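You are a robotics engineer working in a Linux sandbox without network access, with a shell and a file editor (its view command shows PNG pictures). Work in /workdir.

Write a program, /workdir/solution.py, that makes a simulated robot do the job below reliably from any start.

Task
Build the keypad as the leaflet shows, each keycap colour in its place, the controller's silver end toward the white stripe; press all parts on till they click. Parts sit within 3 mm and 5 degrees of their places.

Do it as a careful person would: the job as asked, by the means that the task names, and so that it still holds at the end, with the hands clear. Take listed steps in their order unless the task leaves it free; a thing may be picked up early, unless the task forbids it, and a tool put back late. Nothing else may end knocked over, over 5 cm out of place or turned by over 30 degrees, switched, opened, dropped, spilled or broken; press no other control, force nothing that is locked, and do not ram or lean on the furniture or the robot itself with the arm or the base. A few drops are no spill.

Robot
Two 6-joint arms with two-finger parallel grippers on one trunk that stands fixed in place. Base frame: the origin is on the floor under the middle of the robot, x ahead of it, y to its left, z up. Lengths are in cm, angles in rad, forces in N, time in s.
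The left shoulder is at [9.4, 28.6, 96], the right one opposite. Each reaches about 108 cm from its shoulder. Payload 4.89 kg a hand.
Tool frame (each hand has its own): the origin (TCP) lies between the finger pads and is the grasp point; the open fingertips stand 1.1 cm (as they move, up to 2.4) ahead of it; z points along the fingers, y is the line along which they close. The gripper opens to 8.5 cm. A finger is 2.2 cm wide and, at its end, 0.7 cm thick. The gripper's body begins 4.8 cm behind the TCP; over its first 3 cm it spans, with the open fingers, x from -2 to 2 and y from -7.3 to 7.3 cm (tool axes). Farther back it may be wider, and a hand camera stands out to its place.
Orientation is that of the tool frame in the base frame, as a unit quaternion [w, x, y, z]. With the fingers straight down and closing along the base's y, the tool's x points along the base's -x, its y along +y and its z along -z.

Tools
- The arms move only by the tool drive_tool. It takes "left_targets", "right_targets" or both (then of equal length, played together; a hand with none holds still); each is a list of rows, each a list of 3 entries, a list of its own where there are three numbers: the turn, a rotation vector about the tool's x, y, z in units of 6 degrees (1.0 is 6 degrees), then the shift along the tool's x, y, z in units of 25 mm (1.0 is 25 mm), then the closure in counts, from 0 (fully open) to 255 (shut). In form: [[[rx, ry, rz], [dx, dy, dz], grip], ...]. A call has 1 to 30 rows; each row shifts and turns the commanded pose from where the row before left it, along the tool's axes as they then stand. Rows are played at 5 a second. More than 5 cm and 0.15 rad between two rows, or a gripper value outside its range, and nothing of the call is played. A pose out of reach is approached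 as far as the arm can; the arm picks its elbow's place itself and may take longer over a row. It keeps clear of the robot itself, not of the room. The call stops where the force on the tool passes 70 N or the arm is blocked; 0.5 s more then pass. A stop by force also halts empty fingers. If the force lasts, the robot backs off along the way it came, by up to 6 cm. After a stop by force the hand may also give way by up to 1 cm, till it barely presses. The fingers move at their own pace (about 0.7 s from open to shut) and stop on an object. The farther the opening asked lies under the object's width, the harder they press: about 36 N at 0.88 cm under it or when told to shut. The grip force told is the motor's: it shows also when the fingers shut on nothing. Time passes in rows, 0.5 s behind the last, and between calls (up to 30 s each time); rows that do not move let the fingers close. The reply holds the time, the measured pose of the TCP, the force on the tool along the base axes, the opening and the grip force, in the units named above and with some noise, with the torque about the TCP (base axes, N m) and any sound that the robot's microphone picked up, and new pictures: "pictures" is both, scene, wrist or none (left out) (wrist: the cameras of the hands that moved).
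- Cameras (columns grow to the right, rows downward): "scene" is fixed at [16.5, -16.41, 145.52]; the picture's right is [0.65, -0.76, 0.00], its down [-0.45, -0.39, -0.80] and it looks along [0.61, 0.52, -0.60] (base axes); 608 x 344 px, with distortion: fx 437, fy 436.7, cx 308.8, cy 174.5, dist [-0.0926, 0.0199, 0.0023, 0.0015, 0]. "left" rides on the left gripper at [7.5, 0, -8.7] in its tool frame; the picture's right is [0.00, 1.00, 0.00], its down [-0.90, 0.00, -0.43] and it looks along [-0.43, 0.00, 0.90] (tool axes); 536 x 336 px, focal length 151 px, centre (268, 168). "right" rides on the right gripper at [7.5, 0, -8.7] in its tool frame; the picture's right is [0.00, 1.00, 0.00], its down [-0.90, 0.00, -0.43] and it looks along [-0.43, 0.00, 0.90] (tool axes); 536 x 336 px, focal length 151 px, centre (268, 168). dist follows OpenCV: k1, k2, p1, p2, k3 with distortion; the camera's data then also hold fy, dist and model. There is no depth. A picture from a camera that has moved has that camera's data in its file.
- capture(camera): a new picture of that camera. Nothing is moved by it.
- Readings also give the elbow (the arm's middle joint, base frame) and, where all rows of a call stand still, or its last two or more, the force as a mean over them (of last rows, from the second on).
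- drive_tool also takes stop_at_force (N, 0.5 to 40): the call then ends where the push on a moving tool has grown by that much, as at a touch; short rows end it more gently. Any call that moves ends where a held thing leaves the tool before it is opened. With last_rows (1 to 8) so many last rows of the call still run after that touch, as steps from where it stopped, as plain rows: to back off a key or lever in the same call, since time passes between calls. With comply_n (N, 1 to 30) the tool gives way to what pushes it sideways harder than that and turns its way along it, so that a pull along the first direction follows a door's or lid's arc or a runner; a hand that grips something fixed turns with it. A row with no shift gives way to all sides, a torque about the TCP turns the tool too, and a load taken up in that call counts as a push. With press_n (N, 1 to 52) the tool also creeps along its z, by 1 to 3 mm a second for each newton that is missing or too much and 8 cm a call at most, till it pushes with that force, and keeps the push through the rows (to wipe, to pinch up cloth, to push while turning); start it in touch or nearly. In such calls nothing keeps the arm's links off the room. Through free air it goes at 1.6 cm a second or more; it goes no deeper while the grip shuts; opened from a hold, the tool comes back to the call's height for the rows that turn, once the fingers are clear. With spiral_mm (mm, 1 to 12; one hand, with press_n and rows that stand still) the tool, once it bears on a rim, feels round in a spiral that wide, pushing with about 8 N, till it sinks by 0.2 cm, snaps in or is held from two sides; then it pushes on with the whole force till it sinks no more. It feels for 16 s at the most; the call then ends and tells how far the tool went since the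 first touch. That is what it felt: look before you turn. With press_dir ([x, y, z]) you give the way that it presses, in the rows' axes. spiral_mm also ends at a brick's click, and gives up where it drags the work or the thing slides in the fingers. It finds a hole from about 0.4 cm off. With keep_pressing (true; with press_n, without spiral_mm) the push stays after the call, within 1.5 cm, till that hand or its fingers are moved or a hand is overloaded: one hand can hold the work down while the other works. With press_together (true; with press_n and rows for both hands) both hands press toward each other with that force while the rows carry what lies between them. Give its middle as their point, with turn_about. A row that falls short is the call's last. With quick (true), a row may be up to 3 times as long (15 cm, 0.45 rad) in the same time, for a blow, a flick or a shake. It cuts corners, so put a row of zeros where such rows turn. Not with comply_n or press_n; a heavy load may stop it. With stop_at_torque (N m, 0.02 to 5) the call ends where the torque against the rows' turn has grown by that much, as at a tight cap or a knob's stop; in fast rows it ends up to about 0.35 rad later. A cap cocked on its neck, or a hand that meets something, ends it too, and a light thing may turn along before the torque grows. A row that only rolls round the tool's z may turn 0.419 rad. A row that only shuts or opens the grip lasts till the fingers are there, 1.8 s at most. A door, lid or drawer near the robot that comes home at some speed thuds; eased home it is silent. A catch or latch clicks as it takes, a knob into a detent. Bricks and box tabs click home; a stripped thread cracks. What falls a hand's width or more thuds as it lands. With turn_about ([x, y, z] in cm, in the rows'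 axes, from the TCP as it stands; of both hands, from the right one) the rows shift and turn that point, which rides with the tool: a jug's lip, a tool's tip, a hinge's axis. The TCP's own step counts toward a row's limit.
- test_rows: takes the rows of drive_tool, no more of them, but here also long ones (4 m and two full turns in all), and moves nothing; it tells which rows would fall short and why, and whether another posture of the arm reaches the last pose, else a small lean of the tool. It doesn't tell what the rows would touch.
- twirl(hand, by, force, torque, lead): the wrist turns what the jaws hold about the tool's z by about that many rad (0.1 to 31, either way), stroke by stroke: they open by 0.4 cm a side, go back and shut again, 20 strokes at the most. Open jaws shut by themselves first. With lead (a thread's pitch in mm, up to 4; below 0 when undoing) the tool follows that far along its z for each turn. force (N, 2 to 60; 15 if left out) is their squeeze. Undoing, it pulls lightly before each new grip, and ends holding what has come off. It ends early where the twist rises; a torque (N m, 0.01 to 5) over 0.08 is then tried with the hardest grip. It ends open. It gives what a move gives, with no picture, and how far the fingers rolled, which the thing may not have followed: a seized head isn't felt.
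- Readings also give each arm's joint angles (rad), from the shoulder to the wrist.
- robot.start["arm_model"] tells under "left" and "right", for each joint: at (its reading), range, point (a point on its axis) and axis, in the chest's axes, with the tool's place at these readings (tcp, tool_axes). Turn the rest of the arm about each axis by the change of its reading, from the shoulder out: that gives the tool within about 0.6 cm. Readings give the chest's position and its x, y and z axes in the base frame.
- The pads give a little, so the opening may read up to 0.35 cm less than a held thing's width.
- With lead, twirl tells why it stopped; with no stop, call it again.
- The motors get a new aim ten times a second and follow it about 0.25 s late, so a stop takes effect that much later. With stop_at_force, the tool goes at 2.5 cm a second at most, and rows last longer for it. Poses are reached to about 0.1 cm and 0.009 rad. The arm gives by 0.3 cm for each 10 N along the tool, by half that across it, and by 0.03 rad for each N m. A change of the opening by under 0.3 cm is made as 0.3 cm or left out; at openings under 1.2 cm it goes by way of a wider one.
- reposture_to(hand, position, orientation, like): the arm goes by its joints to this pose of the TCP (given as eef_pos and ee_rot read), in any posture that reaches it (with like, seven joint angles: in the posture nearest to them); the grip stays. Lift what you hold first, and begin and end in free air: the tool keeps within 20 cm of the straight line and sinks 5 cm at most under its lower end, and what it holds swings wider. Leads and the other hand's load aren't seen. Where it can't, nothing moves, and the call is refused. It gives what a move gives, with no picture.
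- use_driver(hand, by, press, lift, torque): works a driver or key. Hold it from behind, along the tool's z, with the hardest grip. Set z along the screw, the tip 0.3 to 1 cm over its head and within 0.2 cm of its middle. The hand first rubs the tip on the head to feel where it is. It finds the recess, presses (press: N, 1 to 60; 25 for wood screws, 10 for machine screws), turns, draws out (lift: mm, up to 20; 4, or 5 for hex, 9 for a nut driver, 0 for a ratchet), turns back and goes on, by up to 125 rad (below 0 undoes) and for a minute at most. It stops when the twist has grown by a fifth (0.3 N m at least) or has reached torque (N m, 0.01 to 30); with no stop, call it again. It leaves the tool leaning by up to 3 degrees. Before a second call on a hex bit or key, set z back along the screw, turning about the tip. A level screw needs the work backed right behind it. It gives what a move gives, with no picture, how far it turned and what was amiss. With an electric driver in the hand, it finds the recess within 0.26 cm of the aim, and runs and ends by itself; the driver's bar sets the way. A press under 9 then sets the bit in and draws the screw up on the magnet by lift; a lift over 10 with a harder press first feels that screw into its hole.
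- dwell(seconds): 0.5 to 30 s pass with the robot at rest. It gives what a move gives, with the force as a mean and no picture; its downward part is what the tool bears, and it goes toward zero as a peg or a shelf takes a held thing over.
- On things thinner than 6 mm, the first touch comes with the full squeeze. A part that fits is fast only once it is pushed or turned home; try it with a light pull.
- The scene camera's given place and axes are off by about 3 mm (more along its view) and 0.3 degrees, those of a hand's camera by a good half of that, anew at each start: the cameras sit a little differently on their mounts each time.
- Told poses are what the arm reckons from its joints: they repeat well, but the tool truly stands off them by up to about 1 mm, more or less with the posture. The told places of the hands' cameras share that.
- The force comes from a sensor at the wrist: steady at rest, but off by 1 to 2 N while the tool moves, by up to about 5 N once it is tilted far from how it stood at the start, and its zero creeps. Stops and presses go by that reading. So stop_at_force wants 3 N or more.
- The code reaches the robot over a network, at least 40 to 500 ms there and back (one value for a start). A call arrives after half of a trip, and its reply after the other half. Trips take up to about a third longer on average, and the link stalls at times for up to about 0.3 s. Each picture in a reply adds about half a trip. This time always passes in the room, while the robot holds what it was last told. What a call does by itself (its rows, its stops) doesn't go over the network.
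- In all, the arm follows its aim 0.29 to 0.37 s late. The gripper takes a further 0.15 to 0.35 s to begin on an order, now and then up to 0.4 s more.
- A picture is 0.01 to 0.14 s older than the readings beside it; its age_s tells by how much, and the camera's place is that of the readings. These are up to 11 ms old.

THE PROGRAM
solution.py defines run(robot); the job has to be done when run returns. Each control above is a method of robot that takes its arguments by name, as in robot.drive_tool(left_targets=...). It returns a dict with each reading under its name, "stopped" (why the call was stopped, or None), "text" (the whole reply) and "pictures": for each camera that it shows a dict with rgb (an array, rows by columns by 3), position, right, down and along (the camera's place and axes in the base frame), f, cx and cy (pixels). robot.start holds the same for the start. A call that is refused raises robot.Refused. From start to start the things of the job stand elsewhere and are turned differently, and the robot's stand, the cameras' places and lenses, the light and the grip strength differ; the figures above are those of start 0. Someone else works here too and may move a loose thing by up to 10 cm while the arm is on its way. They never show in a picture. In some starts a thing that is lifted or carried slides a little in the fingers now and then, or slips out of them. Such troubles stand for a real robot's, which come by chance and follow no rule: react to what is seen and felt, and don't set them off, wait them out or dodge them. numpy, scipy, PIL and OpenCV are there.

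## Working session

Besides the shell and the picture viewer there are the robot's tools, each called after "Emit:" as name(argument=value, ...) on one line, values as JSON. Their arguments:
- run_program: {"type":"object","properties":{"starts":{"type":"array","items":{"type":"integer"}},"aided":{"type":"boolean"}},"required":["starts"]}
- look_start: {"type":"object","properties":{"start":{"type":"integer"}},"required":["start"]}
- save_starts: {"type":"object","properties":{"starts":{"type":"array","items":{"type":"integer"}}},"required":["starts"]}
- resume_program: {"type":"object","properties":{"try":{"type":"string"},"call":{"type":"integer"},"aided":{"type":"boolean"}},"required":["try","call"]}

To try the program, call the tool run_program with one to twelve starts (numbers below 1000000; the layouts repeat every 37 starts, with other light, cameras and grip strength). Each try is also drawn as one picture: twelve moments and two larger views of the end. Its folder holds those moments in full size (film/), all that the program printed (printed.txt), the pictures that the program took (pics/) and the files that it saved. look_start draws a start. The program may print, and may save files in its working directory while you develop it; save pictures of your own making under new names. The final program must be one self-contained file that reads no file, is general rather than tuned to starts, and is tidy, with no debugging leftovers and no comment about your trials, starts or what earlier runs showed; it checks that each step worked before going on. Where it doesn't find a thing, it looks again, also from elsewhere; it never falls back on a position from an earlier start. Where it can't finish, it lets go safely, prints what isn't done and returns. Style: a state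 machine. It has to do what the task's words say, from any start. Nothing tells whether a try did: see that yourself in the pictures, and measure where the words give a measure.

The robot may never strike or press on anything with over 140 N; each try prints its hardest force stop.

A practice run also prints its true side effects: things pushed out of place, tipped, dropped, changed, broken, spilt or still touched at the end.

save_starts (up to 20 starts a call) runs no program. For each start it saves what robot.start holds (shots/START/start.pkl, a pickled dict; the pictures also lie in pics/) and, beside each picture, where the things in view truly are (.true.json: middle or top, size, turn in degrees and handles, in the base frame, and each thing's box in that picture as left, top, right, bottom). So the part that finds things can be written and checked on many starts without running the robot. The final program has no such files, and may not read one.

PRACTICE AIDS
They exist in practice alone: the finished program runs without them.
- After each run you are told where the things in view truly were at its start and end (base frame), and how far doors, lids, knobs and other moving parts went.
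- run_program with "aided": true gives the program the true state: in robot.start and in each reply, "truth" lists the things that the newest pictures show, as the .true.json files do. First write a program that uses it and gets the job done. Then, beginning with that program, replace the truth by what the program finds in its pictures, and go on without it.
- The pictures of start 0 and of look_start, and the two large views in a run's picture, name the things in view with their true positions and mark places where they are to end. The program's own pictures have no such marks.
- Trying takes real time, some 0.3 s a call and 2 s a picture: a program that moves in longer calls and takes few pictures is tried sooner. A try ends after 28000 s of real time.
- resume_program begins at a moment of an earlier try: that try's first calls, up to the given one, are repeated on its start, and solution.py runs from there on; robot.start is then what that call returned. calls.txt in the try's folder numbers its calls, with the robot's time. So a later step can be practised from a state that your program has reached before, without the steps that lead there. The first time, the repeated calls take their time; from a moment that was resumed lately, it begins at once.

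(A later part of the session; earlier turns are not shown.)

```bash
cd /workdir && cat src/e_spots.py src/f_arm.py src/g_plan.py
```

```text
class TopView:
    """A view laid flat on a level plane, as far as it isn't seen too slantwise."""
    SCALE = 6                        # cells in a cm

    def __init__(self, view, z):
        self.view = view
        reach = 1.45 * (view.camera.p[2] - z)
        xs, ys = (np.arange(middle - reach, middle + reach, 1 / self.SCALE) for middle in view.camera.p[:2])
        self.grid = np.stack([*np.meshgrid(xs, ys), np.full((len(ys), len(xs)), z)], axis=-1)
        self.seen = self.of(~view.own_hand) & (np.linalg.norm(self.grid[..., :2] - view.camera.p[:2], axis=2) < reach)
        self.wood = self.of(view.wood)

    def of(self, mask):
        return self.view.shows(mask, self.grid)

    def blobs(self, mask, least_area):
        count, labels, stats, _ = cv2.connectedComponentsWithStats(mask.astype(np.uint8))
        return [labels == i for i in range(1, count) if stats[i, cv2.CC_STAT_AREA] > least_area * self.SCALE ** 2]

    def printed_sheets(self):
        """The view's pixels that show a leaflet. A pale part that touches one is cut off along its edge."""
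        view, sheets = self.view, []
        pale = self.of(view.coloured_like(PAINT["white"], 0.12) & (view.rgb[..., 1] > 95) & ~view.own_hand)
        for blob in self.blobs(without_slivers(pale, 1), 45):
            sheet, (rows, columns) = hull_of(blob), np.indices(blob.shape)
            outline = cv2.findContours(blob.astype(np.uint8), cv2.RETR_EXTERNAL, cv2.CHAIN_APPROX_SIMPLE)[0][0]
            corners = cv2.approxPolyDP(outline, 2.0, True)[:, 0]
            for (x, y), (dx, dy) in zip(corners, np.roll(corners, -1, axis=0) - corners):
                length = np.hypot(dx, dy)
                beyond = sheet & ((rows - y) * dx - (columns - x) * dy > 2 * length)
                if length > 6 * self.SCALE and (beyond & self.wood).sum() > 0.4 * beyond.sum():
                    sheet &= ~beyond
            sheets.append(self.grid[sheet])
        return view.covered_by(sheets, margin=2)

    def small_things(self, known):
        """Masks of what could be loose parts; known holds the view's pixels that are accounted for."""
        mask = self.of(~self.view.dull)
        for island in self.blobs(without_slivers(~self.wood, 1), 0.6):
            if island.sum() < 45 * self.SCALE ** 2:
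                mask |= island
        bench = grown(hull_of(without_slivers(self.wood, 3)), 9)
        card = grown(without_slivers(self.of(self.view.card), 2), 2)
        mask &= self.seen & bench & ~card & ~self.of(known)
        rim = grown(~(self.seen & bench), 1)
        return [blob for blob in self.blobs(without_slivers(shrunk(grown(mask, 1), 1), 1), 0.6) if not (blob & rim).any()]


def likely_kinds(colours, radius):
    """The kinds that a blob with these pixels and this radius could be."""
    def distance(paint):
        return np.quantile(np.linalg.norm(chroma(colours) - chroma(np.array(PAINT[paint])), axis=1), 0.15)

    distances = {kind: min(map(distance, kind.paints)) for kind in KINDS if kind.radius < 2 * radius + 0.2}
    return [kind for kind, each in distances.items() if each < max(min(distances.values()) + 0.2, 0.4)]


class Search:
    """Looks for loose parts in one view."""

    def __init__(self, view, keypad):
        self.view, self.keypad, self.bench_z = view, keypad, keypad.pose.p[2]
        self.top = TopView(view, self.bench_z + 0.8)
        self.known = view.own_hand | keypad.own_pixels(view) | self.top.printed_sheets()

    def floors(self, pixel):
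        """How high over the bench something that is seen at this pixel could lie."""
        def under(floor, margin):
            return self.keypad.heights(self.view.on_plane(pixel, self.bench_z + floor + 0.8), margin)

        return [floor for floor, possible in ((0.0, under(0.0, -0.3) == 0), (CASE_TOP, under(CASE_TOP, 0.0) > 0),
                                              (3.5, under(3.5, 0.3) > 2.9)) if possible]

    def parts(self, near=None, enough=0.65):
        """The loose parts that the view shows, or only those near a place."""
        view, grid, found = self.view, self.top.grid, []
        colours = view.sample(view.rgb, grid)
        for blob in self.top.small_things(self.known):
            middle = grid[blob].mean(axis=0)
            radius, pixel = np.linalg.norm(grid[blob] - middle, axis=1).max(), view.project(middle)
            kinds = likely_kinds(colours[blob], radius)
            if not kinds or radius > 5 or near is not None and np.linalg.norm((view.on_plane(pixel, near[2]) - near)[:2]) > 2.5:
                continue
            patch = Patch(view, middle, max(radius, 1.4), self.known)
            fits = [replace(identify([patch], view.on_plane(pixel, self.bench_z + floor + 0.8), self.bench_z + floor, kinds, enough),
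                            raised=floor > 0) for floor in self.floors(pixel) if patch.usable]
            found += sorted(fits, key=lambda fit: fit.cost)[:1]
        return [part for part in found if part.share > LEAST_SHARE]


def study(first, second, part):
    """Works out from the searches of two views how a part lies, and how high."""
    kind, bench_z = part.kind, first.bench_z
    others = [other for other in second.parts(near=part.middle) if other.kind is kind]
    if not others:
        return part
    other = min(others, key=lambda other: np.linalg.norm(other.middle - part.middle))
    eyes = first.view.camera.p, second.view.camera.p
    rays = part.middle - eyes[0], other.middle - eyes[1]
    spot = eyes[0] + np.linalg.lstsq(np.c_[rays[0], -rays[1]], eyes[1] - eyes[0], rcond=None)[0][0] * rays[0]
    patches = [Patch(search.view, spot, kind.radius + 0.2, search.known) for search in (first, second)]
    if not all(patch.usable for patch in patches):
        return part
    on_bench = identify(patches, spot, bench_z, [kind])
    if part.in_the_open and on_bench.share > 0.7:
        return on_bench
    raised = replace(identify(patches, spot, spot[2] - kind.middle[2], [kind], free=True), raised=True)
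    return raised if (1.1 if raised.floor > bench_z + 0.3 else 1.5) * raised.cost < on_bench.cost else on_bench


# -------------------------------------------------------------------- the arm

ROW_TURN, ROW_SHIFT = np.radians(6), 2.5
SHOULDER = np.array([6.0, 42.0, 96.0])


def counts(opening):
    return int(np.clip(round((8.52 - opening) / 0.0333), 0, 255))


def reachable(tool):
    """Whether the left arm can take this pose, and keeps off the wall and the leaflets in it."""
    wrist = tool.p - 24.2 * tool.R[:, 2]
    distance, bearing = np.hypot(*(wrist - SHOULDER)[:2]), heading(wrist - SHOULDER)
    offset = np.arcsin(13.4 / distance)
    outward = turn((bearing + offset) * Z)[:, 0]
    lean = np.arctan2(tool.R[:, 2] @ outward, -tool.R[2, 2])
    forearm_end = (distance * np.cos(offset) - 10 * np.cos(lean)) * outward + (wrist[2] - SHOULDER[2] - 10 * np.sin(lean)) * Z
    clear = all(y + radius < WALL_Y and x + radius < LEAFLET_X + LEAFLET_SLANT * (z - USUAL_BENCH_Z)
                for (x, y, z), radius in ((tool(CAMERA_MOUNT.p), 3.5), (wrist, 6.5), (SHOULDER + forearm_end, 7.5)))
    yaw = hand_yaw(tool.R)
    return clear and np.linalg.norm(forearm_end) < 80.7 and max(abs(yaw), abs(yaw - bearing - offset)) < np.radians(150)


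class Arm:
    """Moves one hand through poses given in the base frame."""

    def __init__(self, robot, side):
        self.robot, self.side = robot, side
        self.reading = robot.start
        self.aim = self.pose
        self.grip = counts(self.opening)
        self.clicked = False

    @property
    def pose(self):
        w, *xyz = self.reading[f"{self.side}_ee_rot"]
        return Pose(np.array(self.reading[f"{self.side}_eef_pos"], float), Rotation.from_quat([*xyz, w]).as_matrix())

    @property
    def opening(self):
        return self.reading[f"{self.side}_width"]

    def rows_to(self, start, end, step):
        spin = Rotation.from_matrix(start.R.T @ end.R).as_rotvec()
        count = int(np.ceil(max(np.linalg.norm(end.p - start.p) / step, np.linalg.norm(spin) / 0.14, 1)))
        return [[(spin / count / ROW_TURN).tolist(),
                 ((end.p - start.p) @ start.R @ turn(spin * i / count) / count / ROW_SHIFT).tolist(), self.grip]
                for i in range(count)]

    def rest(self, count):
        return [[[0, 0, 0], [0, 0, 0], self.grip]] * count

    def play(self, rows, **options):
        for i in range(0, len(rows), 30):
            self.reading = self.robot.drive_tool(**{f"{self.side}_targets": rows[i:i + 30]}, **options)
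            self.clicked |= "snap" in str(self.reading.get("heard"))
            if self.reading["stopped"]:
                break
        return self.reading["stopped"]

    def move(self, *poses, step=4.0, **options):
        """Goes through the poses on straight lines. Gives why it stopped short, if it did."""
        rows = [row for a, b in zip((self.aim, *poses), poses) for row in self.rows_to(a, b, step) + self.rest(1)]
        stopped = self.play(rows, **options)
        goal, now = poses[-1], self.pose
        lag = Rotation.from_matrix(goal.R.T @ now.R).as_rotvec()
        share = 1.0 if stopped or np.linalg.norm(now.p - goal.p) > 0.4 else 0.3
        self.aim = Pose(goal.p + share * (now.p - goal.p), goal.R @ turn(share * lag))
        return stopped

    def feel(self, goal, step=0.5):
        """Goes toward the goal till the hand touches something. Gives how far it stayed short."""
        stopped = self.move(goal, step=step, stop_at_force=4)
        return float(np.linalg.norm(self.pose.p - goal.p)) if stopped else 0.0

    def rise(self, by):
        return self.move(self.aim.shifted(by * Z), step=3.0)

    def set_opening(self, opening):
        self.grip = counts(opening)
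        self.play(self.rest(1))

    def press(self, force, rows, **options):
        self.play(self.rest(rows), press_n=force, **options)
        self.aim = self.pose


# ------------------------------------------------------------ planning grasps

LEAST_LEAN, MOST_LEAN = np.radians(-30), np.radians(45)
FINGER_HALF = 1.1
FINGER_PLAY = 1.2                    # how much wider than the part the fingers open, where there is room
FLOOR_GAP = 0.17                     # the least that a fingertip keeps off the floor
LEAST_BITE = 0.45                    # how far at least the fingertips reach down a part


def hand_points(width, opening):
    """Points on the fingertips' way to a part this wide, and on the fingers, knuckles and camera, in the tool's frame."""
    gap, across = opening / 2, np.linspace(-FINGER_HALF, FINGER_HALF, 5)
    shells = ((across, np.linspace(width / 2 + 0.1, gap + 0.75, 4), TIP), (across, (gap + 1.1,), 1.4), (across, (gap + 1.5,), 0.4),
              ((-1.9, 1.9), (gap, gap + 1.4), -1.4), ((-1.3, 1.3), (gap + 2.9,), -1.8), ((-2.4, 10.0), (0.0, 3.0), -6.0))
    return np.vstack([box_corners(xs, side * np.array(ys), (z,)) for xs, ys, z in shells for side in (-1, 1)])


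@dataclass
class Grasp:
    part: Sighting
    tool: Pose
    cost: float
    direct: bool = False             # whether the part can be pressed on as it is held
    release_lean: float = 0.0        # the hand's lean for putting the part down
    spare: float = 0.0               # how much higher the hand may stay and still get the part
    play: float = FINGER_PLAY

    @property
    def hold(self):
        """The part's pose in the tool's frame."""
        return self.tool.inverse() @ self.part.pose

    @property
    def width(self):
        return float(np.ptp(self.hold(self.part.kind.corners)[:, 1]))

    @property
    def opening(self):
        return self.width + self.play


class Surroundings:
    """How high things stand round the hand, from the keypad's shape and from what the views show."""
    STEP, REACH = 0.2, 20.0

    def __init__(self, views, keypad, ignored=()):
        self.bench_z = keypad.pose.p[2]
        steps = np.arange(-self.REACH, self.REACH, self.STEP)
        self.grid = np.stack([*np.meshgrid(steps, steps, indexing="ij"), np.zeros((len(steps),) * 2)], axis=-1)
        self.grid += (*views[0].tool.p[:2], self.bench_z)
        seen, bare, flat, dull = evidence = np.zeros((4, len(steps), len(steps)), bool)
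        for view in views:
            known = ~keypad.hides(view, extra=[keypad.pose(CASE_BODY), *ignored])
            for height in (0.1, 1.1):
                evidence |= [view.shows(mask & known, self.grid + height * Z)
                             for mask in (known, view.wood, view.wood | view.card, view.dull)]
        taken = without_slivers(seen & ~flat & hull_of(bare), 1)
        heights = np.maximum(taken * np.where(dull, TRAY_TOP, CASE_TOP), keypad.heights(self.grid))
        self.heights, self.heights_near = (cv2.dilate(heights, disc(radius)) for radius in (1, 3))
        self.room = cv2.distanceTransform((bare & (heights == 0)).astype(np.uint8), cv2.DIST_L2, 5) * self.STEP

    def overlaps(self, tool, width, opening):
        """How far the hand would have to rise to be clear of what is under it, and of what is near that."""
        points = tool(hand_points(width, opening))
        i, j = np.clip(np.round((points - self.grid[0, 0])[:, :2] / self.STEP).astype(int), 0, len(self.grid) - 1).T
        return [max(float((self.bench_z + heights[i, j] - points[:, 2]).max()) + 0.1, 0.0)
                for heights in (self.heights, self.heights_near)]

    def fitted(self, grasp):
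        """The grasp, opened less or held higher if things are in its way, with the cost of that."""
        options = []
        for play in (FINGER_PLAY, 0.6):
            overlap, near = self.overlaps(grasp.tool, grasp.width, grasp.width + play)
            rise = min(overlap, grasp.spare)
            cost = 2 * rise + 12 * min((overlap - rise) / 0.3, 1) + 1.5 * min(near - rise, 1) + 2 * (FINGER_PLAY - play)
            options.append(replace(grasp, tool=grasp.tool.shifted(rise * Z), cost=grasp.cost + cost,
                                   spare=grasp.spare - rise, play=play))
        return min(options, key=lambda option: option.cost)

    def free_spots(self, room):
        """Places on bare wood with at least this much room round them, the handiest first."""
        fit = self.room >= room
        spots = self.grid[fit]
        merit = (np.minimum(self.room[fit], room + 2) - 0.08 * np.linalg.norm(spots - self.grid.mean(axis=(0, 1)), axis=1)
                 - 0.5 * np.maximum(np.linalg.norm((spots - SHOULDER)[:, :2], axis=1) - 80, 0))
        return spots[np.argsort(-merit)]


def mounting_poses(hold, kind, seat):
    """The tool's poses within reach that put a part so held on this seat, the least turned first."""
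    tools = [seat @ likeness @ hold.inverse() for likeness in kind.likenesses]
    tools = [tool for tool in tools if abs(tool.R[:, 1] @ (seat @ kind.mounting_hand).R[:, 1]) > 0.99]
    return sorted((tool for tool in tools if reachable(tool.shifted(4 * Z))), key=lambda tool: abs(hand_yaw(tool.R)))


def direct_grasps(part, seat):
    kind, half_turn = part.kind, Pose(np.zeros(3), turn(np.pi * Z))
    for likeness in kind.likenesses if kind.period < 6 else (*kind.likenesses, half_turn):
        tool = part.pose @ likeness @ kind.mounting_hand
        lowest = tool(box_corners((-FINGER_HALF, FINGER_HALF), (0,), (TIP,)))[:, 2].min()
        if abs(tool.R[2, 1]) < 0.05 and LEAST_LEAN < hand_lean(tool.R) < MOST_LEAN and lowest > part.floor + FLOOR_GAP:
            for mounting in mounting_poses(tool.inverse() @ part.pose, kind, seat)[:1]:
                yield Grasp(part, tool, 0.3 * abs(hand_yaw(tool.R)) + 0.2 * abs(hand_yaw(mounting.R)), direct=True)


def level_axes(part):
    """The level directions along which the fingers can close on the part."""
    kind = part.kind
    axes = [sign * axis for axis in np.eye(3) for sign in (1, -1)]
    if not kind.period and abs(part.pose.R[2, 2]) > 0.9:
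        axes = [likeness.R[:, 0] for likeness in kind.likenesses]
    return [part.pose.R @ axis for axis in axes if abs(part.pose.R[2] @ axis) < 0.1]


def deepest_hold(part, yaw, lean, release_lean):
    """The tool's pose that takes in most of the part, with the fingers off the floor at both leans."""
    R = hand_axes(yaw, lean)
    corners = (part.corners - part.middle) @ R
    sideways = np.linspace(-0.6, 0.6, 13)
    depth = np.full(len(sideways), 0.5)
    for down in (np.array([-np.sin(each), 0, np.cos(each)]) for each in (lean, release_lean)):
        spare = (corners @ down).max() - FLOOR_GAP - FINGER_HALF * abs(down[0]) - sideways * down[0]
        depth = np.minimum(depth, spare / down[2])
    best = np.argmax(depth - 0.2 * np.abs(sideways))
    return Pose(part.middle + R @ (sideways[best], 0, depth[best] - TIP), R), depth[best]


def regrasps(part):
    """Grasps after which the part is put down again, nearer or more upright than it was."""
    rests = np.abs(np.radians((0, *part.kind.tilts)))
    for axis in level_axes(part):
        yaw, up = wrap(heading(axis) - QUARTER), part.pose.R[:, 2]
        tilt = np.arctan2(np.cross(Z, up) @ axis, up[2]) if abs(up @ axis) < 0.1 else None
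        for lean in np.linspace(LEAST_LEAN, MOST_LEAN, 11):
            turns = [0.0] if tilt is None else [np.sign(tilt) * rest - tilt for rest in rests]
            for release_lean in np.unique(np.clip(lean + np.array(turns), LEAST_LEAN, MOST_LEAN)):
                after = part.tilt if tilt is None else abs(wrap(tilt + release_lean - lean))
                rest = rests[np.argmin(np.abs(rests - after))]
                tool, depth = deepest_hold(part, yaw, lean, release_lean)
                cost = 3 + 2.5 * rest + 3 * abs(after - rest) + 0.3 * abs(yaw) + 0.5 * (lean ** 2 + release_lean ** 2) - depth
                yield Grasp(part, tool, cost, release_lean=release_lean)


def plain_lifts(part):
    """Grasps from any side and as high as need be, that only get the part out of a tight spot."""
    normals = part.pose.R[:, np.abs(part.pose.R[2]) < 0.8].T
    for yaw in wrap(heading(min(normals, key=lambda normal: abs(normal[2]))) + np.arange(16) * np.pi / 8):
        askew = np.arccos(min(np.abs(normals @ hand_axes(yaw)[:, 1]).max(), 1.0))
        for lean in np.radians((0, -12, -24, 12)):
            tool, _ = deepest_hold(part, yaw, lean, lean)
            spare = max(part.corners[:, 2].max() - LEAST_BITE - tool(TIP * Z)[2], 0.0)
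            for sideways in (0.0, -0.6, 0.6):
                cost = 5 + 2.5 * part.tilt + 4 * askew + 4 * abs(lean) + 0.3 * abs(yaw) + abs(sideways)
                yield Grasp(part, tool @ Pose(sideways * X), cost, release_lean=lean, spare=spare)


def plan_grasp(part, seat, surroundings=None, failed=()):
    """The best way to take the part; None if it is out of reach. Tool poses that failed before are shunned."""
    grasps = [*plain_lifts(part), *(() if part.raised else (*direct_grasps(part, seat), *regrasps(part)))]
    best = None
    for grasp in sorted(grasps, key=lambda grasp: grasp.cost):
        if best and grasp.cost >= best.cost:
            break
        if reachable(grasp.tool) and reachable(grasp.tool.shifted(4 * Z)):
            grasp = surroundings.fitted(grasp) if surroundings else grasp
            grasp.cost += 2.5 * sum(np.linalg.norm(tool.p - grasp.tool.p) < 1.5 and np.trace(tool.R.T @ grasp.tool.R) > 2.7
                                    for tool in failed)
            best = grasp if best is None or grasp.cost < best.cost else best
    return best


def release_poses(grasp, spot, seat):
    """The tool's poses that put the held part down on the spot; first those that suit the next grasp."""
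    kind = grasp.part.kind

    def next_cost(tool):
        following = plan_grasp(Sighting(kind, tool @ grasp.hold), seat)
        return following.cost if following else np.inf

    tools = [kind.resting(*spot, hand_axes(yaw, grasp.release_lean) @ grasp.hold.R) @ grasp.hold.inverse()
             for yaw in (0.0, QUARTER, -QUARTER)]
    return sorted((tool for tool in tools if reachable(tool.shifted(4 * Z))), key=next_cost)


def looking_pose(spot, yaw):
    """A pose from which the camera sees the spot closely, just in front of the fingers."""
    for R in (hand_axes(yaw), *(hand_axes(heading(spot - SHOULDER), lean) for lean in np.radians((0, -8, -16, -23)))):
        tool = Pose(spot - 6.6 * R[:, 2], R)
        if reachable(tool):
            return tool
    return None


def survey_poses(bench_z, sweep):
    """Poses whose views together cover the bench. Each sweep looks from other places."""
    aside, yaw = ((0.0, 0.0), (9.0, 0.6), (-9.0, -0.6))[sweep]
    near = [Pose(np.array([77.0, y + aside, bench_z + 15]), hand_axes(yaw)) for y in (20, 43, 66)]
    far = [Pose(np.array([91.0, y - aside, bench_z + 17]), hand_axes(0, -0.35)) for y in (20, 43, 66)]
    return [tool for tool in near + far if reachable(tool)]
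```

```bash
cd /workdir && cat src/h_job.py; cat exp/dev.py exp/drop.py
```

```text
# -------------------------------------------------------------------- the job

TRAVEL_HEIGHT = 8.3                  # of the TCP over the bench: a held part clears the finished keypad
TOUCH_FORCE, PRESS_FORCE, PUSH_FORCE = 7, 25, 33
TRIES_PER_PLACE = 14
MOST_SETBACKS = 80


class Setback(Exception):
    """A step didn't turn out as it should have."""


class State(Enum):
    MAKE_ROOM = auto()
    FIND_CASE = auto()
    FEEL_BENCH = auto()
    CALIBRATE = auto()
    CHOOSE = auto()
    SURVEY = auto()
    APPROACH = auto()
    GRIP = auto()
    SET_DOWN = auto()
    CARRY = auto()
    INSERT = auto()
    PUSH_HOME = auto()
    RECOVER = auto()
    FINISH = auto()
    DONE = auto()


class Job:
    """One method for each state: it does that step, checks it, and gives the next state."""

    def __init__(self, robot):
        self.robot = robot
        self.arm = Arm(robot, "left")
        self.bench_z = USUAL_BENCH_Z
        self.mount_error = np.zeros(6)
        self.calibrated = False
        self.keypad = None
        self.to_do = list(LEAFLET)
        self.loose = []              # sightings of the parts that lie about
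        self.viewpoints = []         # those of the present search that are still to come
        self.failed = []             # tool poses of grasps that came to nothing
        self.tries = Counter()
        self.part = None             # the one that is being fetched
        self.grasp = None
        self.gripped = 0.0           # the fingers' opening round the part that they hold; 0 if none

    def run(self):
        state = State.MAKE_ROOM
        while state is not State.DONE:
            try:
                state = getattr(self, state.name.lower())()
            except (Setback, self.robot.Refused):
                self.tries["setbacks"] += 1
                state = State.DONE if state is State.FINISH else State.RECOVER
        left_out = [str(place) for place in LEAFLET if not self.keypad or place not in self.keypad.mounted]
        print("Not mounted: " + "; ".join(left_out) if left_out else "The keypad is built.")

    # What the states share.

    @property
    def place(self):
        return self.to_do[0]

    @property
    def seat(self):
        return self.keypad.pose @ self.place.pose

    @property
    def held_bodies(self):
        return [(self.arm.pose @ self.grasp.hold)(1.2 * self.grasp.part.kind.corners)] if self.gripped else []

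    def over(self, point, height, R=hand_axes(0)):
        return Pose(np.array([point[0], point[1], self.bench_z + height]), R)

    def check(self, stopped):
        """Raises a setback if a move was cut short or the part no longer sits between the fingers as it did."""
        if stopped or self.gripped and self.arm.opening < self.gripped - 0.5:
            raise Setback

    def travel(self, goal):
        """Goes up, across and down to the goal, never turning the wrist the long way round."""
        start, low = self.arm.aim, self.bench_z + 6.4
        way = [self.over(pose.p, TRAVEL_HEIGHT, pose.R) if pose.p[2] < low else pose for pose in (start, goal)]
        yaws = [hand_yaw(pose.R) for pose in way]
        if abs(yaws[1] - yaws[0]) > 2.8:
            way.insert(1, Pose((way[0].p + way[1].p) / 2, hand_axes(np.mean(yaws))))
        if way[0] is start:
            del way[0]
        if way[-1] is not goal:
            way.append(goal)
        self.check(self.arm.move(*way, step=3.0 if self.gripped else 4.5))

    def lift(self):
        """Goes straight up, till the hand and what it holds are clear of all that lies about."""
        tool = self.arm.aim
        ground = self.keypad.heights(tool.p, 2.0) if self.keypad else 0.0
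        height = max(TRAVEL_HEIGHT, tool.p[2] - self.bench_z, ground + 4.5)
        return self.arm.move(self.over(tool.p, height, tool.R), step=2.0)

    def look(self, tool=None):
        if tool is not None:
            self.travel(tool)
        return View(self.robot.capture(camera="left")["pictures"]["left"], self.arm.opening, self.mount_error)

    def search(self, tool):
        view = self.look(tool)
        self.keypad.follow(view)
        return Search(view, self.keypad)

    def locate_keypad(self):
        """Looks for the keypad where it was last seen, then farther round."""
        for x, y, yaw in ((3, 0, 0), (3, 9, 0.7), (3, -9, -0.7), (12, 0, 0), (-7, 0, 0), (8, 16, 0), (8, -16, 0)):
            tool = self.over(self.keypad.pose.p + (x, y, 0), 15, hand_axes(yaw, -0.2))
            if reachable(tool) and self.keypad.follow(self.look(tool), self.held_bodies):
                return
        raise Setback

    def note(self, parts):
        for part in parts:
            same = [old for old in self.loose if old.kind is part.kind and np.linalg.norm(old.middle - part.middle) < 1.8]
            self.loose = [old for old in self.loose if not any(old is each for each in same)] + [part]

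    def let_go(self):
        self.gripped = 0.0
        self.arm.set_opening(self.arm.opening + 1.0)
        self.lift()

    def next_place(self, done):
        place = self.to_do.pop(0)
        if done:
            self.keypad.mounted.append(place)
        else:
            self.to_do = [other for other in self.to_do if not other.shares_spot_with(place)]
        self.failed, self.viewpoints = [], []
        return State.CHOOSE

    # Getting ready.

    def make_room(self):
        right = Arm(self.robot, "right")
        self.check(right.move(Pose(np.array([46.0, -32.0, right.pose.p[2]]), right.pose.R)))
        self.arm.grip = counts(0)
        return State.FIND_CASE

    def find_case(self):
        self.tries["case"] += 1
        for point in ((74, 40), (87, 40), (80, 22), (80, 58), (64, 40)) if self.tries["case"] <= 5 else ():
            view = self.look(self.over(point, 26, hand_axes(0.3 * (self.tries["case"] - 1) * (-1) ** self.tries["case"])))
            for z in self.bench_z + np.array((0, -3, 3)):
                case = search_case(view, z, lambda pose: view.own_hand, free_height=True)
                if case is not None:
                    self.keypad, self.bench_z = Keypad(case), case.p[2]
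                    return State.FEEL_BENCH
        return State.FIND_CASE if self.tries["case"] < 5 else State.FINISH

    def feel_bench(self):
        """Touches bare wood near the case: all heights are reckoned from it."""
        view = self.look(self.over((min(self.keypad.pose.p[0], 82), self.keypad.pose.p[1]), 15))
        for spot in Surroundings([view], self.keypad).free_spots(2.5)[:1]:
            self.travel(self.over(spot, TIP + 1.5))
            if self.arm.feel(self.over(spot, TIP - 1.5), step=0.12):
                self.bench_z = self.arm.pose.p[2] - TIP
                self.keypad.pose = flat_pose(*self.keypad.pose.p[:2], self.bench_z, self.keypad.pose.yaw)
                return State.CALIBRATE
        raise Setback

    def calibrate(self):
        """Learns how the camera sits on the hand, from three views of the case."""
        views = []
        for yaw in (-1.5, 0.0, 1.5):
            tools = [self.over(self.keypad.pose.p + out * turn(yaw * Z)[:, 0], 8, hand_axes(yaw)) for out in (3, 0, -3)]
            views.append(self.look(next(filter(reachable, tools), tools[-1])))
        error, case, share = calibrate(views, self.keypad.pose)
        if share < 0.75:
            raise Setback
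        self.mount_error, self.keypad.pose, self.calibrated = error, case, True
        for tool in sorted(survey_poses(self.bench_z, 0), key=lambda tool: heading(tool.p - (84, 50, 0))):
            self.note(self.search(tool).parts())
        return State.CHOOSE

    # Fetching a part.

    def choose(self):
        if not self.to_do:
            return State.FINISH
        parts = [part for part in self.loose if part.kind is self.place.kind]
        if not parts:
            return State.SURVEY
        self.tries[self.place] += 1
        if self.tries[self.place] > TRIES_PER_PLACE:
            return self.next_place(done=False)
        self.part = max(parts, key=lambda part: part.share + 0.3 * part.raised)
        self.loose = [part for part in self.loose if part is not self.part]
        return State.APPROACH

    def survey(self):
        """Looks from one more place for the part that is due."""
        if not self.viewpoints:
            self.tries[self.place, "searches"] += 1
            if self.tries[self.place, "searches"] > 4:
                return self.next_place(done=False)
            self.arm.grip = counts(0)
            self.locate_keypad()
            self.viewpoints = [self.arm.aim]
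            for sweep in range(3):
                self.viewpoints += sorted(survey_poses(self.bench_z, sweep),
                                          key=lambda tool: np.linalg.norm(tool.p - self.part.middle) if self.part else 0)
        self.note(self.search(self.viewpoints.pop(0)).parts())
        return State.CHOOSE

    def approach(self):
        """Looks at the part from close by, till it is seen where it was expected, and plans the grasp."""
        for _ in range(3):
            expected, rough = self.part, plan_grasp(self.part, self.seat, failed=self.failed)
            tool = rough and looking_pose(expected.middle, hand_yaw(rough.tool.R))
            if not tool:
                return State.CHOOSE
            self.arm.grip = counts(rough.opening)
            searches = [self.search(tool)]
            parts = [part for part in searches[0].parts(expected.middle, enough=1.0) if part.kind is expected.kind]
            if not parts:
                self.note(searches[0].parts())
                return State.CHOOSE
            self.part = min(parts, key=lambda part: np.linalg.norm(part.middle - expected.middle))
            if np.linalg.norm((self.part.middle - expected.middle)[:2]) < 1.0:
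                break
        yaw = hand_yaw(tool.R)
        other = looking_pose(self.part.middle, yaw - np.copysign(QUARTER, yaw))
        if other and (self.part.tilt > 0.1 or self.part.share < 0.65 or not self.part.in_the_open):
            searches.append(self.search(other))
            self.part = study(*searches, self.part)
        surroundings = Surroundings([search.view for search in searches], self.keypad, [self.part.corners])
        self.grasp = plan_grasp(self.part, self.seat, surroundings, self.failed)
        return State.GRIP if self.grasp else State.CHOOSE

    def grip(self):
        grasp, arm = self.grasp, self.arm
        self.failed.append(grasp.tool)
        self.loose.append(self.part)
        arm.grip = counts(grasp.opening)
        self.travel(grasp.tool.shifted(4 * Z))
        short = arm.feel(grasp.tool, step=0.5 if self.part.in_the_open else 0.25)
        self.check(short > max(grasp.spare + 0.2, 0.4))
        if short:
            arm.rise(0.15)
        arm.set_opening(0)
        if not (grasp.width - 0.4 if grasp.direct else 0.4) < arm.opening < grasp.width + 0.3:
            self.let_go()
            raise Setback
        self.failed.pop()
        self.loose.pop()
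        off, closing = arm.pose.p - grasp.tool.p, grasp.tool.R[:, 1]
        grasp.tool, self.gripped, self.viewpoints = grasp.tool.shifted(off - (off @ closing) * closing), arm.opening, []
        self.arm.clicked, self.tries["insertions"] = False, 0
        self.check(self.lift())
        return State.CARRY if grasp.direct else State.SET_DOWN

    def set_down(self):
        """Puts the held part on a free spot of the bench, the way that suits the next grasp."""
        grasp, here = self.grasp, self.arm.aim.p
        for point in ((min(here[0], 84), np.clip(here[1], 20, 66)), (78, 66), (78, 20), (86, 54), (76, 43)):
            surroundings = Surroundings([self.look(self.over(point, 10))], self.keypad, self.held_bodies)
            for spot in surroundings.free_spots(grasp.part.kind.radius + 1.8)[:600:30]:
                for tool in release_poses(grasp, spot, self.seat)[:1]:
                    if surroundings.overlaps(tool, grasp.width, grasp.opening)[1] > 0.3:
                        continue
                    self.travel(self.over(tool.p, TRAVEL_HEIGHT, tool.R))
                    short = self.arm.feel(tool.shifted(0.6 * Z)) or self.arm.feel(tool.shifted(0.03 * Z), step=0.2)
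                    self.check(short > 1.2)
                    self.let_go()
                    self.note([Sighting(grasp.part.kind, tool @ grasp.hold, share=1.0)])
                    return State.CHOOSE
        raise Setback

    # Mounting it.

    def hovering(self, height):
        """The tool's pose that holds the part so high over its seat; None if the arm can't take it."""
        tools = mounting_poses(self.grasp.hold, self.place.kind, self.seat)
        return min(tools, key=lambda tool: abs(hand_yaw(tool.R) - hand_yaw(self.arm.aim.R)) + abs(hand_yaw(tool.R))
                   ).shifted(height * Z) if tools else None

    def carry(self):
        """Brings the part over its seat and then just short of it, with a look at the keypad each time."""
        high, low = 4.9 - self.place.kind.seat, self.place.kind.lead + 0.35
        height, located = high, False
        for _ in range(7):
            tool = self.hovering(height)
            if tool is None:
                return State.SET_DOWN
            if height == high:
                self.travel(tool)
            else:
                self.check(self.arm.move(tool, step=1.5))
            seen = self.keypad.follow(self.look(), self.held_bodies)
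            goal = self.hovering(height)
            if goal is None or np.linalg.norm(goal.p - tool.p) > (1.0 if height == high else 0.3):
                self.check(self.lift())
                height = high
            elif height == low:
                self.check(self.arm.move(self.arm.aim.shifted((goal.p - self.arm.pose.p) * (1, 1, 0) - 0.15 * Z)))
                return State.INSERT
            elif seen or located:
                height = low
            else:
                self.locate_keypad()
                located = True
        raise Setback

    def insert(self):
        """Presses the part on till it clicks; where it doesn't go in at once, it feels round for its hole."""
        def gap():
            return (self.arm.pose @ self.grasp.hold).p[2] - self.seat.p[2]

        self.tries["insertions"] += 1
        self.arm.press(TOUCH_FORCE, 8)
        for spiral in (None, 3, 5) if gap() < 0.25 else (3, 5):
            if not self.arm.clicked:
                self.check(False)
                self.arm.press(PRESS_FORCE, 3, spiral_mm=spiral) if spiral else self.arm.press(PRESS_FORCE, 8)
            if self.arm.clicked:
                self.let_go()
                return self.next_place(done=True)
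            if gap() < -0.1 or spiral and gap() < 0.1:
                return State.PUSH_HOME
        self.check(self.lift())
        return State.CARRY if self.tries["insertions"] < 2 else State.SET_DOWN

    def push_home(self):
        """The part is in but slides between the fingers: pushes it the rest of the way with their tips."""
        kind, R = self.place.kind, self.arm.aim.R
        self.let_go()
        self.arm.set_opening(0)
        self.keypad.follow(self.look(), [self.seat(kind.corners), self.seat.shifted(kind.lead * Z)(kind.corners)])
        home = Pose(self.seat.p + (kind.size[2] + TIP) * Z, R)
        self.check(self.arm.move(home.shifted((kind.lead + 0.5) * Z), step=1.5))
        self.arm.press(PUSH_FORCE, 16)
        seated = self.arm.clicked
        self.lift()
        if not seated:
            raise Setback
        return self.next_place(done=True)

    # When something went wrong, and at the end.

    def recover(self):
        self.lift()
        self.gripped = self.arm.opening if self.gripped and self.arm.opening > 0.3 else 0.0
        if self.tries["setbacks"] > MOST_SETBACKS:
            return State.FINISH
        if self.gripped:
            return State.SET_DOWN
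        if not self.calibrated:
            return State.FIND_CASE
        self.arm.grip = counts(0)
        tools = [self.over(self.arm.aim.p + (out, 0, 0), 14, hand_axes(0, -0.2)) for out in (2, -3, -8)]
        self.note(self.search(next(filter(reachable, tools), tools[-1])).parts())
        return State.CHOOSE

    def finish(self):
        if self.gripped:
            self.arm.feel(self.over(self.arm.aim.p, TIP, self.arm.aim.R))
            self.let_go()
        self.arm.grip = counts(8.5)
        self.travel(self.over((62, 42), 26))
        return State.DONE


def run(robot):
    Job(robot).run()
# ---- development wrapper (never in the final file)
import time as _time, traceback as _tb, pickle as _pk
np.set_printoptions(precision=2, suppress=True, linewidth=200)
_NAMES={'key switch':SWITCH,'controller board':CONTROLLER,'keypad screen':SCREEN,'brass knob':KNOB}
def _kind(n): return _NAMES.get(n) or CAPS.get(n.split()[0])
class _Robot:
    def __init__(s,r): s.r=r; s.start=r.start; s.Refused=r.Refused; s.truth=r.start.get('truth'); s.n=0; s.clock=0
    def capture(s,**k):
        s.n+=1; r=s.r.capture(**k); s.truth=r.get('truth'); return r
    def drive_tool(s,**k):
        s.n+=1
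        try: r=s.r.drive_tool(**k)
        except s.r.Refused as e: P('   REFUSED',e); raise
        s.clock=r['clock']; st=r['stopped']
        if 'press_n' in k: P(f"   [{s.n}] press {k['press_n']} {k.get('spiral_mm')} at",np.array(r['left_eef_pos']),'gap %.2f'%s.gap(r),r.get('heard'),(st or '')[30:55],[l[41:] for l in r['text'].split('\n') if 'first touch' in l],'F',r['left_contact_force'],'w',r['left_width'])
        elif st or r.get('heard'): P(f'   [{s.n}] STOP',(st or '')[:130],r.get('heard'),r['left_eef_pos'],r['left_contact_force'])
        odd=[l for l in r['text'].split('\n') if l and not l.startswith(('left','right','chest','clock','heard','stopped','the left tool went','truth'))]
        if odd and odd!=getattr(s,'odd',0): P('   TEXT',str(odd)[:300])
        s.odd=odd
        return r
_F=open('note.txt','w')
def P(*a): print(*a,file=_F,flush=True)
class DevJob(Job):
    looks=[]
    def look(s,tool=None):
        v=Job.look(s,tool); s.looks.append(dict(n=s.robot.n,opening=s.arm.opening,err=s.mount_error,truth=s.robot.truth,state=s.state,bench=s.bench_z,keypad=s.keypad and (s.keypad.pose.p,s.keypad.pose.yaw,[LEAFLET.index(p) for p in s.keypad.mounted]))); return v
    def terr(s,part):
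        ts=[t for t in s.robot.truth or [] if _kind(t['name']) is part.kind]
        if not ts: return ''
        t=min(ts,key=lambda t:np.linalg.norm(part.middle-t['centre']))
        return f"ERR {part.middle-t['centre']} yaw {np.degrees(wrap(part.pose.yaw-np.radians(t['yaw']),part.kind.period or 1e-6)):.0f} true tilt {t['tilt']}"
    def cerr(s):
        ts=[t for t in s.robot.truth or [] if t['name']=='keypad case']
        return ts and f"CERR {s.keypad.pose.p[:2]-ts[0]['centre'][:2]} {np.degrees(wrap(s.keypad.pose.yaw-np.radians(ts[0]['yaw']))):.1f}" or ''
    def report(s,name):
        if name in('find_case','feel_bench') and s.keypad: return f'{s.keypad.pose.p} {s.cerr()}'
        if name=='calibrate': return f"{s.mount_error*(1,1,1,57,57,57)} missing {dict(Counter(p.kind.name for p in LEAFLET)-Counter(p.kind.name for p in s.loose))} extra {dict(Counter(p.kind.name for p in s.loose)-Counter(p.kind.name for p in LEAFLET))}"
        if name=='choose' and s.part and s.to_do: return f'{s.place} {s.part.middle} {s.part.share:.2f}'
        if name=='approach':
            g=s.grasp; p=s.part
            return f"{p.middle} tilt {np.degrees(p.tilt):.0f} share {p.share:.2f} open {p.in_the_open} raised {p.raised} {s.terr(p)} "+(f"| direct {g.direct} yaw {np.degrees(hand_yaw(g.tool.R)):.0f} lean {np.degrees(hand_lean(g.tool.R)):.0f}>{np.degrees(g.release_lean):.0f} cost {g.cost:.1f} spare {g.spare:.1f} play {g.play}" if g and g.part is p else '')
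        if name=='grip': return f"w {s.arm.opening} ({s.grasp.width:.2f}) f {s.arm.reading['left_finger_force']} hold {s.grasp.hold.p}"
        if name=='carry': return f"{s.cerr()} foot-seat {(s.arm.pose@s.grasp.hold).p-s.seat.p} case {s.keypad.pose.p[:2]} {s.terr(Sighting(s.place.kind,s.arm.pose@s.grasp.hold))}"
        if name=='set_down': return f'{s.loose[-1].middle} tilt {np.degrees(s.loose[-1].tilt):.0f} yaw {np.degrees(hand_yaw(s.arm.aim.R)):.0f}'
        return ''
def _wrap(name):
    def f(s):
        s.state=name; n=s.robot.n
        try: r=getattr(Job,name)(s)
        except Setback: P(f'{n:4d} {s.robot.clock:6.1f} {name} SETBACK',[f'{x.name}:{x.lineno}' for x in _tb.extract_tb(__import__("sys").exc_info()[2])[1:]],'w',s.arm.opening); s.odd.append(name+'!'); raise
        if name in('survey','set_down','push_home'): s.odd.append(name)
        P(f'{n:4d} {s.robot.clock:6.1f} {name}>{r.name}',s.report(name)); return r
    return f
for _s in State:
    if _s is not State.DONE: setattr(DevJob,_s.name.lower(),_wrap(_s.name.lower()))
def run(robot):
    job=DevJob(_Robot(robot)); job.robot.gap=lambda r:r['left_eef_pos'][2]+(job.arm.pose.R@job.grasp.hold.p)[2]-job.seat.p[2]; job.odd=[]; t=_time.process_time()
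    try: (HOOK(job) if 'HOOK' in globals() else None); job.run()
    except Exception: P(_tb.format_exc()); print('CRASH',_tb.format_exc()[-300:])
    _pk.dump(job.looks,open('looks.pkl','wb')); print(f'calls {job.robot.n} cpu {_time.process_time()-t:.0f}',dict(Counter(job.odd)))

def HOOK(job):
    rng=np.random.default_rng(int(abs(job.robot.start['left_eef_pos'][0])*100)+SEED); done=set(); carry=job.carry
    def dropping():
        k=LEAFLET.index(job.place)
        if k in done or rng.random()>(0.4 if k<16 else 0.9): done.add(k); return carry()
        done.add(k); mode=rng.choice(MODES)
        if mode=='keypad': p=job.keypad.pose((rng.uniform(-5.5,5.5),rng.uniform(-4.8,4.8),0))
        elif mode=='rim': p=job.keypad.pose((rng.uniform(-6,6),rng.choice([-6.2,6.2]),0))
        elif mode=='tray': p=np.array([74.5+rng.uniform(-5,5),53.7+rng.uniform(-6,6),0])
        else: p=np.array([rng.uniform(70,88),rng.choice([20,68])+rng.uniform(-6,6),0])
        R=hand_axes(rng.uniform(-1,1),rng.uniform(-0.45,0.7)*rng.choice([0.3,1]))
        t=job.over(p,TRAVEL_HEIGHT+0.2,R); t=t.shifted((p-(t@job.grasp.hold)(job.place.kind.middle))*(1,1,0))
        if not reachable(t): return carry()
        job.travel(t); job.arm.set_opening(job.arm.opening+1.5); job.gripped=0.0
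        P('DROP',job.place,mode,p[:2]); raise Setback
    job.carry=dropping
```

```bash
cd /workdir && cat tools/rp.py tools/rv.py tools/sub.py tools/mk.py tools/odd.py
```

```text
"""rp.py run n1[,n2] kind x y z : replays an approach, draws the fit, the height map and the fingers"""
from rv import *
def replay(R,ns,kind,near,draw=True):
    ss=[]
    for n in ns:
        v=R.view(n); k=R.keypad(n); k.follow(v); ss.append(S.Search(v,k))
    near=np.array(near,float); P=[p for p in ss[0].parts(near,1.0)]; print(ns,[(p.kind.name,p.middle,round(np.degrees(p.tilt)),round(p.share,2),p.in_the_open,p.raised) for p in P])
    P=[p for p in P if kind in p.kind.name]; ims=[]; p=g=None
    if P:
        p=min(P,key=lambda p:np.linalg.norm(p.middle-near))
        if len(ss)>1: p=S.study(*ss,p); print('  study',p.middle,round(np.degrees(p.tilt)),round(p.share,2),p.raised)
        U=S.Surroundings([s.view for s in ss],k,[p.corners]); t=time.time(); place=[q for q in S.LEAFLET if q.kind is p.kind][0]
        g=S.plan_grasp(p,k.pose@place.pose,U); print(f'  grasp direct {g.direct} yaw {np.degrees(S.hand_yaw(g.tool.R)):.0f} lean {np.degrees(S.hand_lean(g.tool.R)):.0f}>{np.degrees(g.release_lean):.0f} cost {g.cost:.1f} tip {g.tool(S.TIP*S.Z)} play {g.play} spare {g.spare:.2f} {time.time()-t:.2f}s')
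    T=[t for t in R.truth(ns[0]) or [] if np.linalg.norm(near-t['centre'])<2.5]; print('  truth',[(t['name'],t['centre'],t['tilt']) for t in T])
    for s in ss:
        v=s.view; im=v.raw.copy(); im[s.known]=im[s.known]*0.55; c=v.project(near).round().astype(int); im=crop(v,near,30,im,300)
        if p:
            for so in p.kind.solids:
                q=(v.project(p.pose(so.corners))-c+30.5)*5
                cv2.polylines(im,[cv2.convexHull(q.astype(np.int32))],True,(255,0,255),1)
        ims.append(im)
    if len(ims)<2: ims.append(ims[0]*0)
    h=np.zeros((300,300,3),np.uint8)
    if g:
        i,j=((p.middle-U.grid[0,0])[:2]/U.STEP).round().astype(int); H=np.pad(U.heights,25)[i:i+50,j:j+50]
        h=cv2.resize(np.repeat((H*60).astype(np.uint8)[...,None],3,2),(300,300),interpolation=cv2.INTER_NEAREST); f=lambda q:(((q-U.grid[i,j])[:,:2]/U.STEP+25.5)*6)[:,::-1].astype(np.int32)
        cv2.polylines(h,[cv2.convexHull(f(p.corners))],True,(255,0,255),1); pts=S.hand_points(g.width,g.opening)
        for q in f(g.tool(pts[pts[:,2]>2])): cv2.circle(h,tuple(map(int,q)),2,(0,255,0),-1)
    return ims+[h]
if __name__=='__main__':
    a=sys.argv[1:]; ims=[]
    while a: ims+=replay(Run(a[0]),list(map(int,a[1].split(','))),a[2],a[3].split(',')); a=a[4:]
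    sheet(ims,6)
"""views of a dev run: Run('015').view(n), .keypad(n), .truth(n)"""
from lib import *; import numpy as np,cv2,json,time,collections
np.set_printoptions(precision=2,suppress=True,linewidth=170)
class Run:
    def __init__(s,tag):
        s.dir=glob.glob(f'/workdir/runs/{tag}' if '_' in tag else f'/workdir/runs/{tag}_*')[0]; L=pickle.load(open(s.dir+'/looks.pkl','rb'))
        fs=sorted((f for f in glob.glob(s.dir+'/pics/*_left.png')),key=lambda f:int(f.split('/')[-1].split('_')[0]))[-len(L):]
        s.L={l['n']:dict(l,file=f) for l,f in zip(L,fs)}
    def view(s,n):
        l=s.L[n]; j=json.load(open(l['file'][:-3]+'json')); j['rgb']=cv2.imread(l['file'])[...,::-1]; v=S.View(j,l['opening'],l['err']); v.raw=j['rgb']; return v
    def keypad(s,n):
        p,yaw,m=s.L[n]['keypad']; return S.Keypad(S.flat_pose(*p,yaw),[S.LEAFLET[i] for i in m])
    def truth(s,n): return s.L[n]['truth']
def sheet(ims,k,f='/workdir/v/a.png'):
    ims=list(ims); k=min(k,len(ims))
    while len(ims)%k: ims.append(ims[0]*0)
    cv2.imwrite(f,np.vstack([np.hstack(ims[i:i+k]) for i in range(0,len(ims),k)])[...,::-1])
def crop(v,p,h,im=None,size=360):
    c=v.project(np.array(p,float)).round().astype(int)+200
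    return cv2.resize(np.pad(v.raw if im is None else im,((200,200),(200,200),(0,0)))[c[1]-h:c[1]+h,c[0]-h:c[0]+h],(size,size),interpolation=cv2.INTER_CUBIC)
if __name__=='__main__':
    R=Run(sys.argv[1]); ims=[]
    for n in map(int,sys.argv[2].split(',')):
        v=R.view(n); im=np.ascontiguousarray(crop(v,sys.argv[3:6],int(sys.argv[6])) if len(sys.argv)>3 else v.raw)
        cv2.putText(im,str(n),(4,16),0,.55,(255,255,0),1); ims.append(im)
    sheet(ims,4 if len(sys.argv)>3 else 3)
def sub(p,*pairs):
    s=open(p).read()
    for a,b in pairs:
        assert s.count(a)==1,(p,a,s.count(a)); s=s.replace(a,b)
    open(p,'w').write(s)
def between(p,a,b,new):
    s=open(p).read(); assert s.count(a)==1,(p,a); i=s.index(a); j=s.index(b,i) if b else len(s); open(p,'w').write(s[:i]+new+s[j:])
"""mk.py [extra files...] [name=value...]: builds solution.py from src + test scripts"""
import sys,glob
src=''.join(open(f).read() for f in sorted(glob.glob('/workdir/src/*.py')))
for a in sys.argv[1:]: src+='\n'+(a if '=' in a else '\n'+open(a).read())+'\n'
open('/workdir/solution.py','w').write(src)
"""odd.py run [width] [maxlines]: the unusual lines of each start's note, one line per fetch"""
import sys,glob,re
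W=int(sys.argv[2]) if len(sys.argv)>2 else 400; M=int(sys.argv[3]) if len(sys.argv)>3 else 60
for d in sorted(glob.glob(f'/workdir/runs/{sys.argv[1]}*'),key=lambda d:int(d.split('start')[-1])):
    L=open(d+'/note.txt').read().split('\n'); print('==',d.split('/')[-1],open(d+'/printed.txt').read().replace('\n',' ')[:200]); rows=[]; cur=[False,'']
    def add(t,odd=False): cur[1]+=' '+t; cur[0]|=odd
    for k,l in enumerate(L):
        l=re.sub(r'\s+',' ',l.strip()).replace('[ ','[').replace(' ]',']'); n=l.split(' ')[0]
        if m:=re.search(r'choose>APPROACH (\w+).* at \S+ \S+ (\[.*\]) (\S+)',l): rows.append(cur); cur=[False,f'{n} {m[1]}']; guess=m[2]
        elif m:=re.search(r'approach>GRIP (\[.*?\]) tilt (\d+) share (\S+) open (\w)\w+ raised (\w)\w+ (?:ERR (\[.*?\]) yaw \S+ true tilt (\S+))? ?\| direct (\w)\w+ yaw (\S+) lean (\S+) cost (\S+) spare (\S+) play (\S+)',l):
            e=f' err{m[6]}t{m[7]}' if m[6] and 0.25<max(abs(float(x)) for x in m[6][1:-1].split())<2 or m[6] and abs(int(m[2])-float(m[7]))>15 else ''
            add(f"{m[1]} t{m[2]} s{m[3]}{' RAISED' if m[5]=='T' else ''}{e} {'D' if m[8]=='T' else 'R'} y{m[9]} l{m[10]} c{m[11]}{' narrow' if m[13]!='1.2' else ''}",m[8]!='T' or float(m[3])<0.62 or float(m[11])>3)
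        elif 'approach>CHOOSE' in l: add('NOT THERE '+guess,True)
        elif m:=re.search(r'(\w+) SETBACK \[(.*?)\] w (\S+)',l): add(f'!{m[1]}({m[2].split(",")[-1].strip()[1:-1].split(":")[0]} w{m[3]})',True)
        elif l.startswith('DROP'): add('DROP '+l.split(') ')[1],True)
        elif 'STOP' in l and k>3: add('<'+('touch' if 'as was asked' in l else 'slip' if 'left the tool' in l else l[:150])+'>','as was asked' not in l)
        elif m:=re.search(r'press (\d+) (\S+) .*? gap (\S+) (\S+)',l): add(f"p{m[1]}{'' if m[2]=='None' else 's'+m[2]}:{m[3]}{'*' if m[4]=='snap' else ''}",m[1]!='7' and m[4]!='snap')
        elif 'survey>' in l: add('.',True)
        elif 'carry>SET_DOWN' in l or 'insert>SET_DOWN' in l or 'insert>CARRY' in l: add(l.split(' ')[2],True)
        elif 'calibrate>' in l and 'missing {} extra {}' not in l: add(l[l.index('missing'):],True)
        elif any(w in l for w in('REFUSED','TEXT','Error','Traceback')): add(l[:150],True)
    for r in [r for r in rows+[cur] if r[0]][:M]: print(r[1][:W].replace('. .','..'))
```

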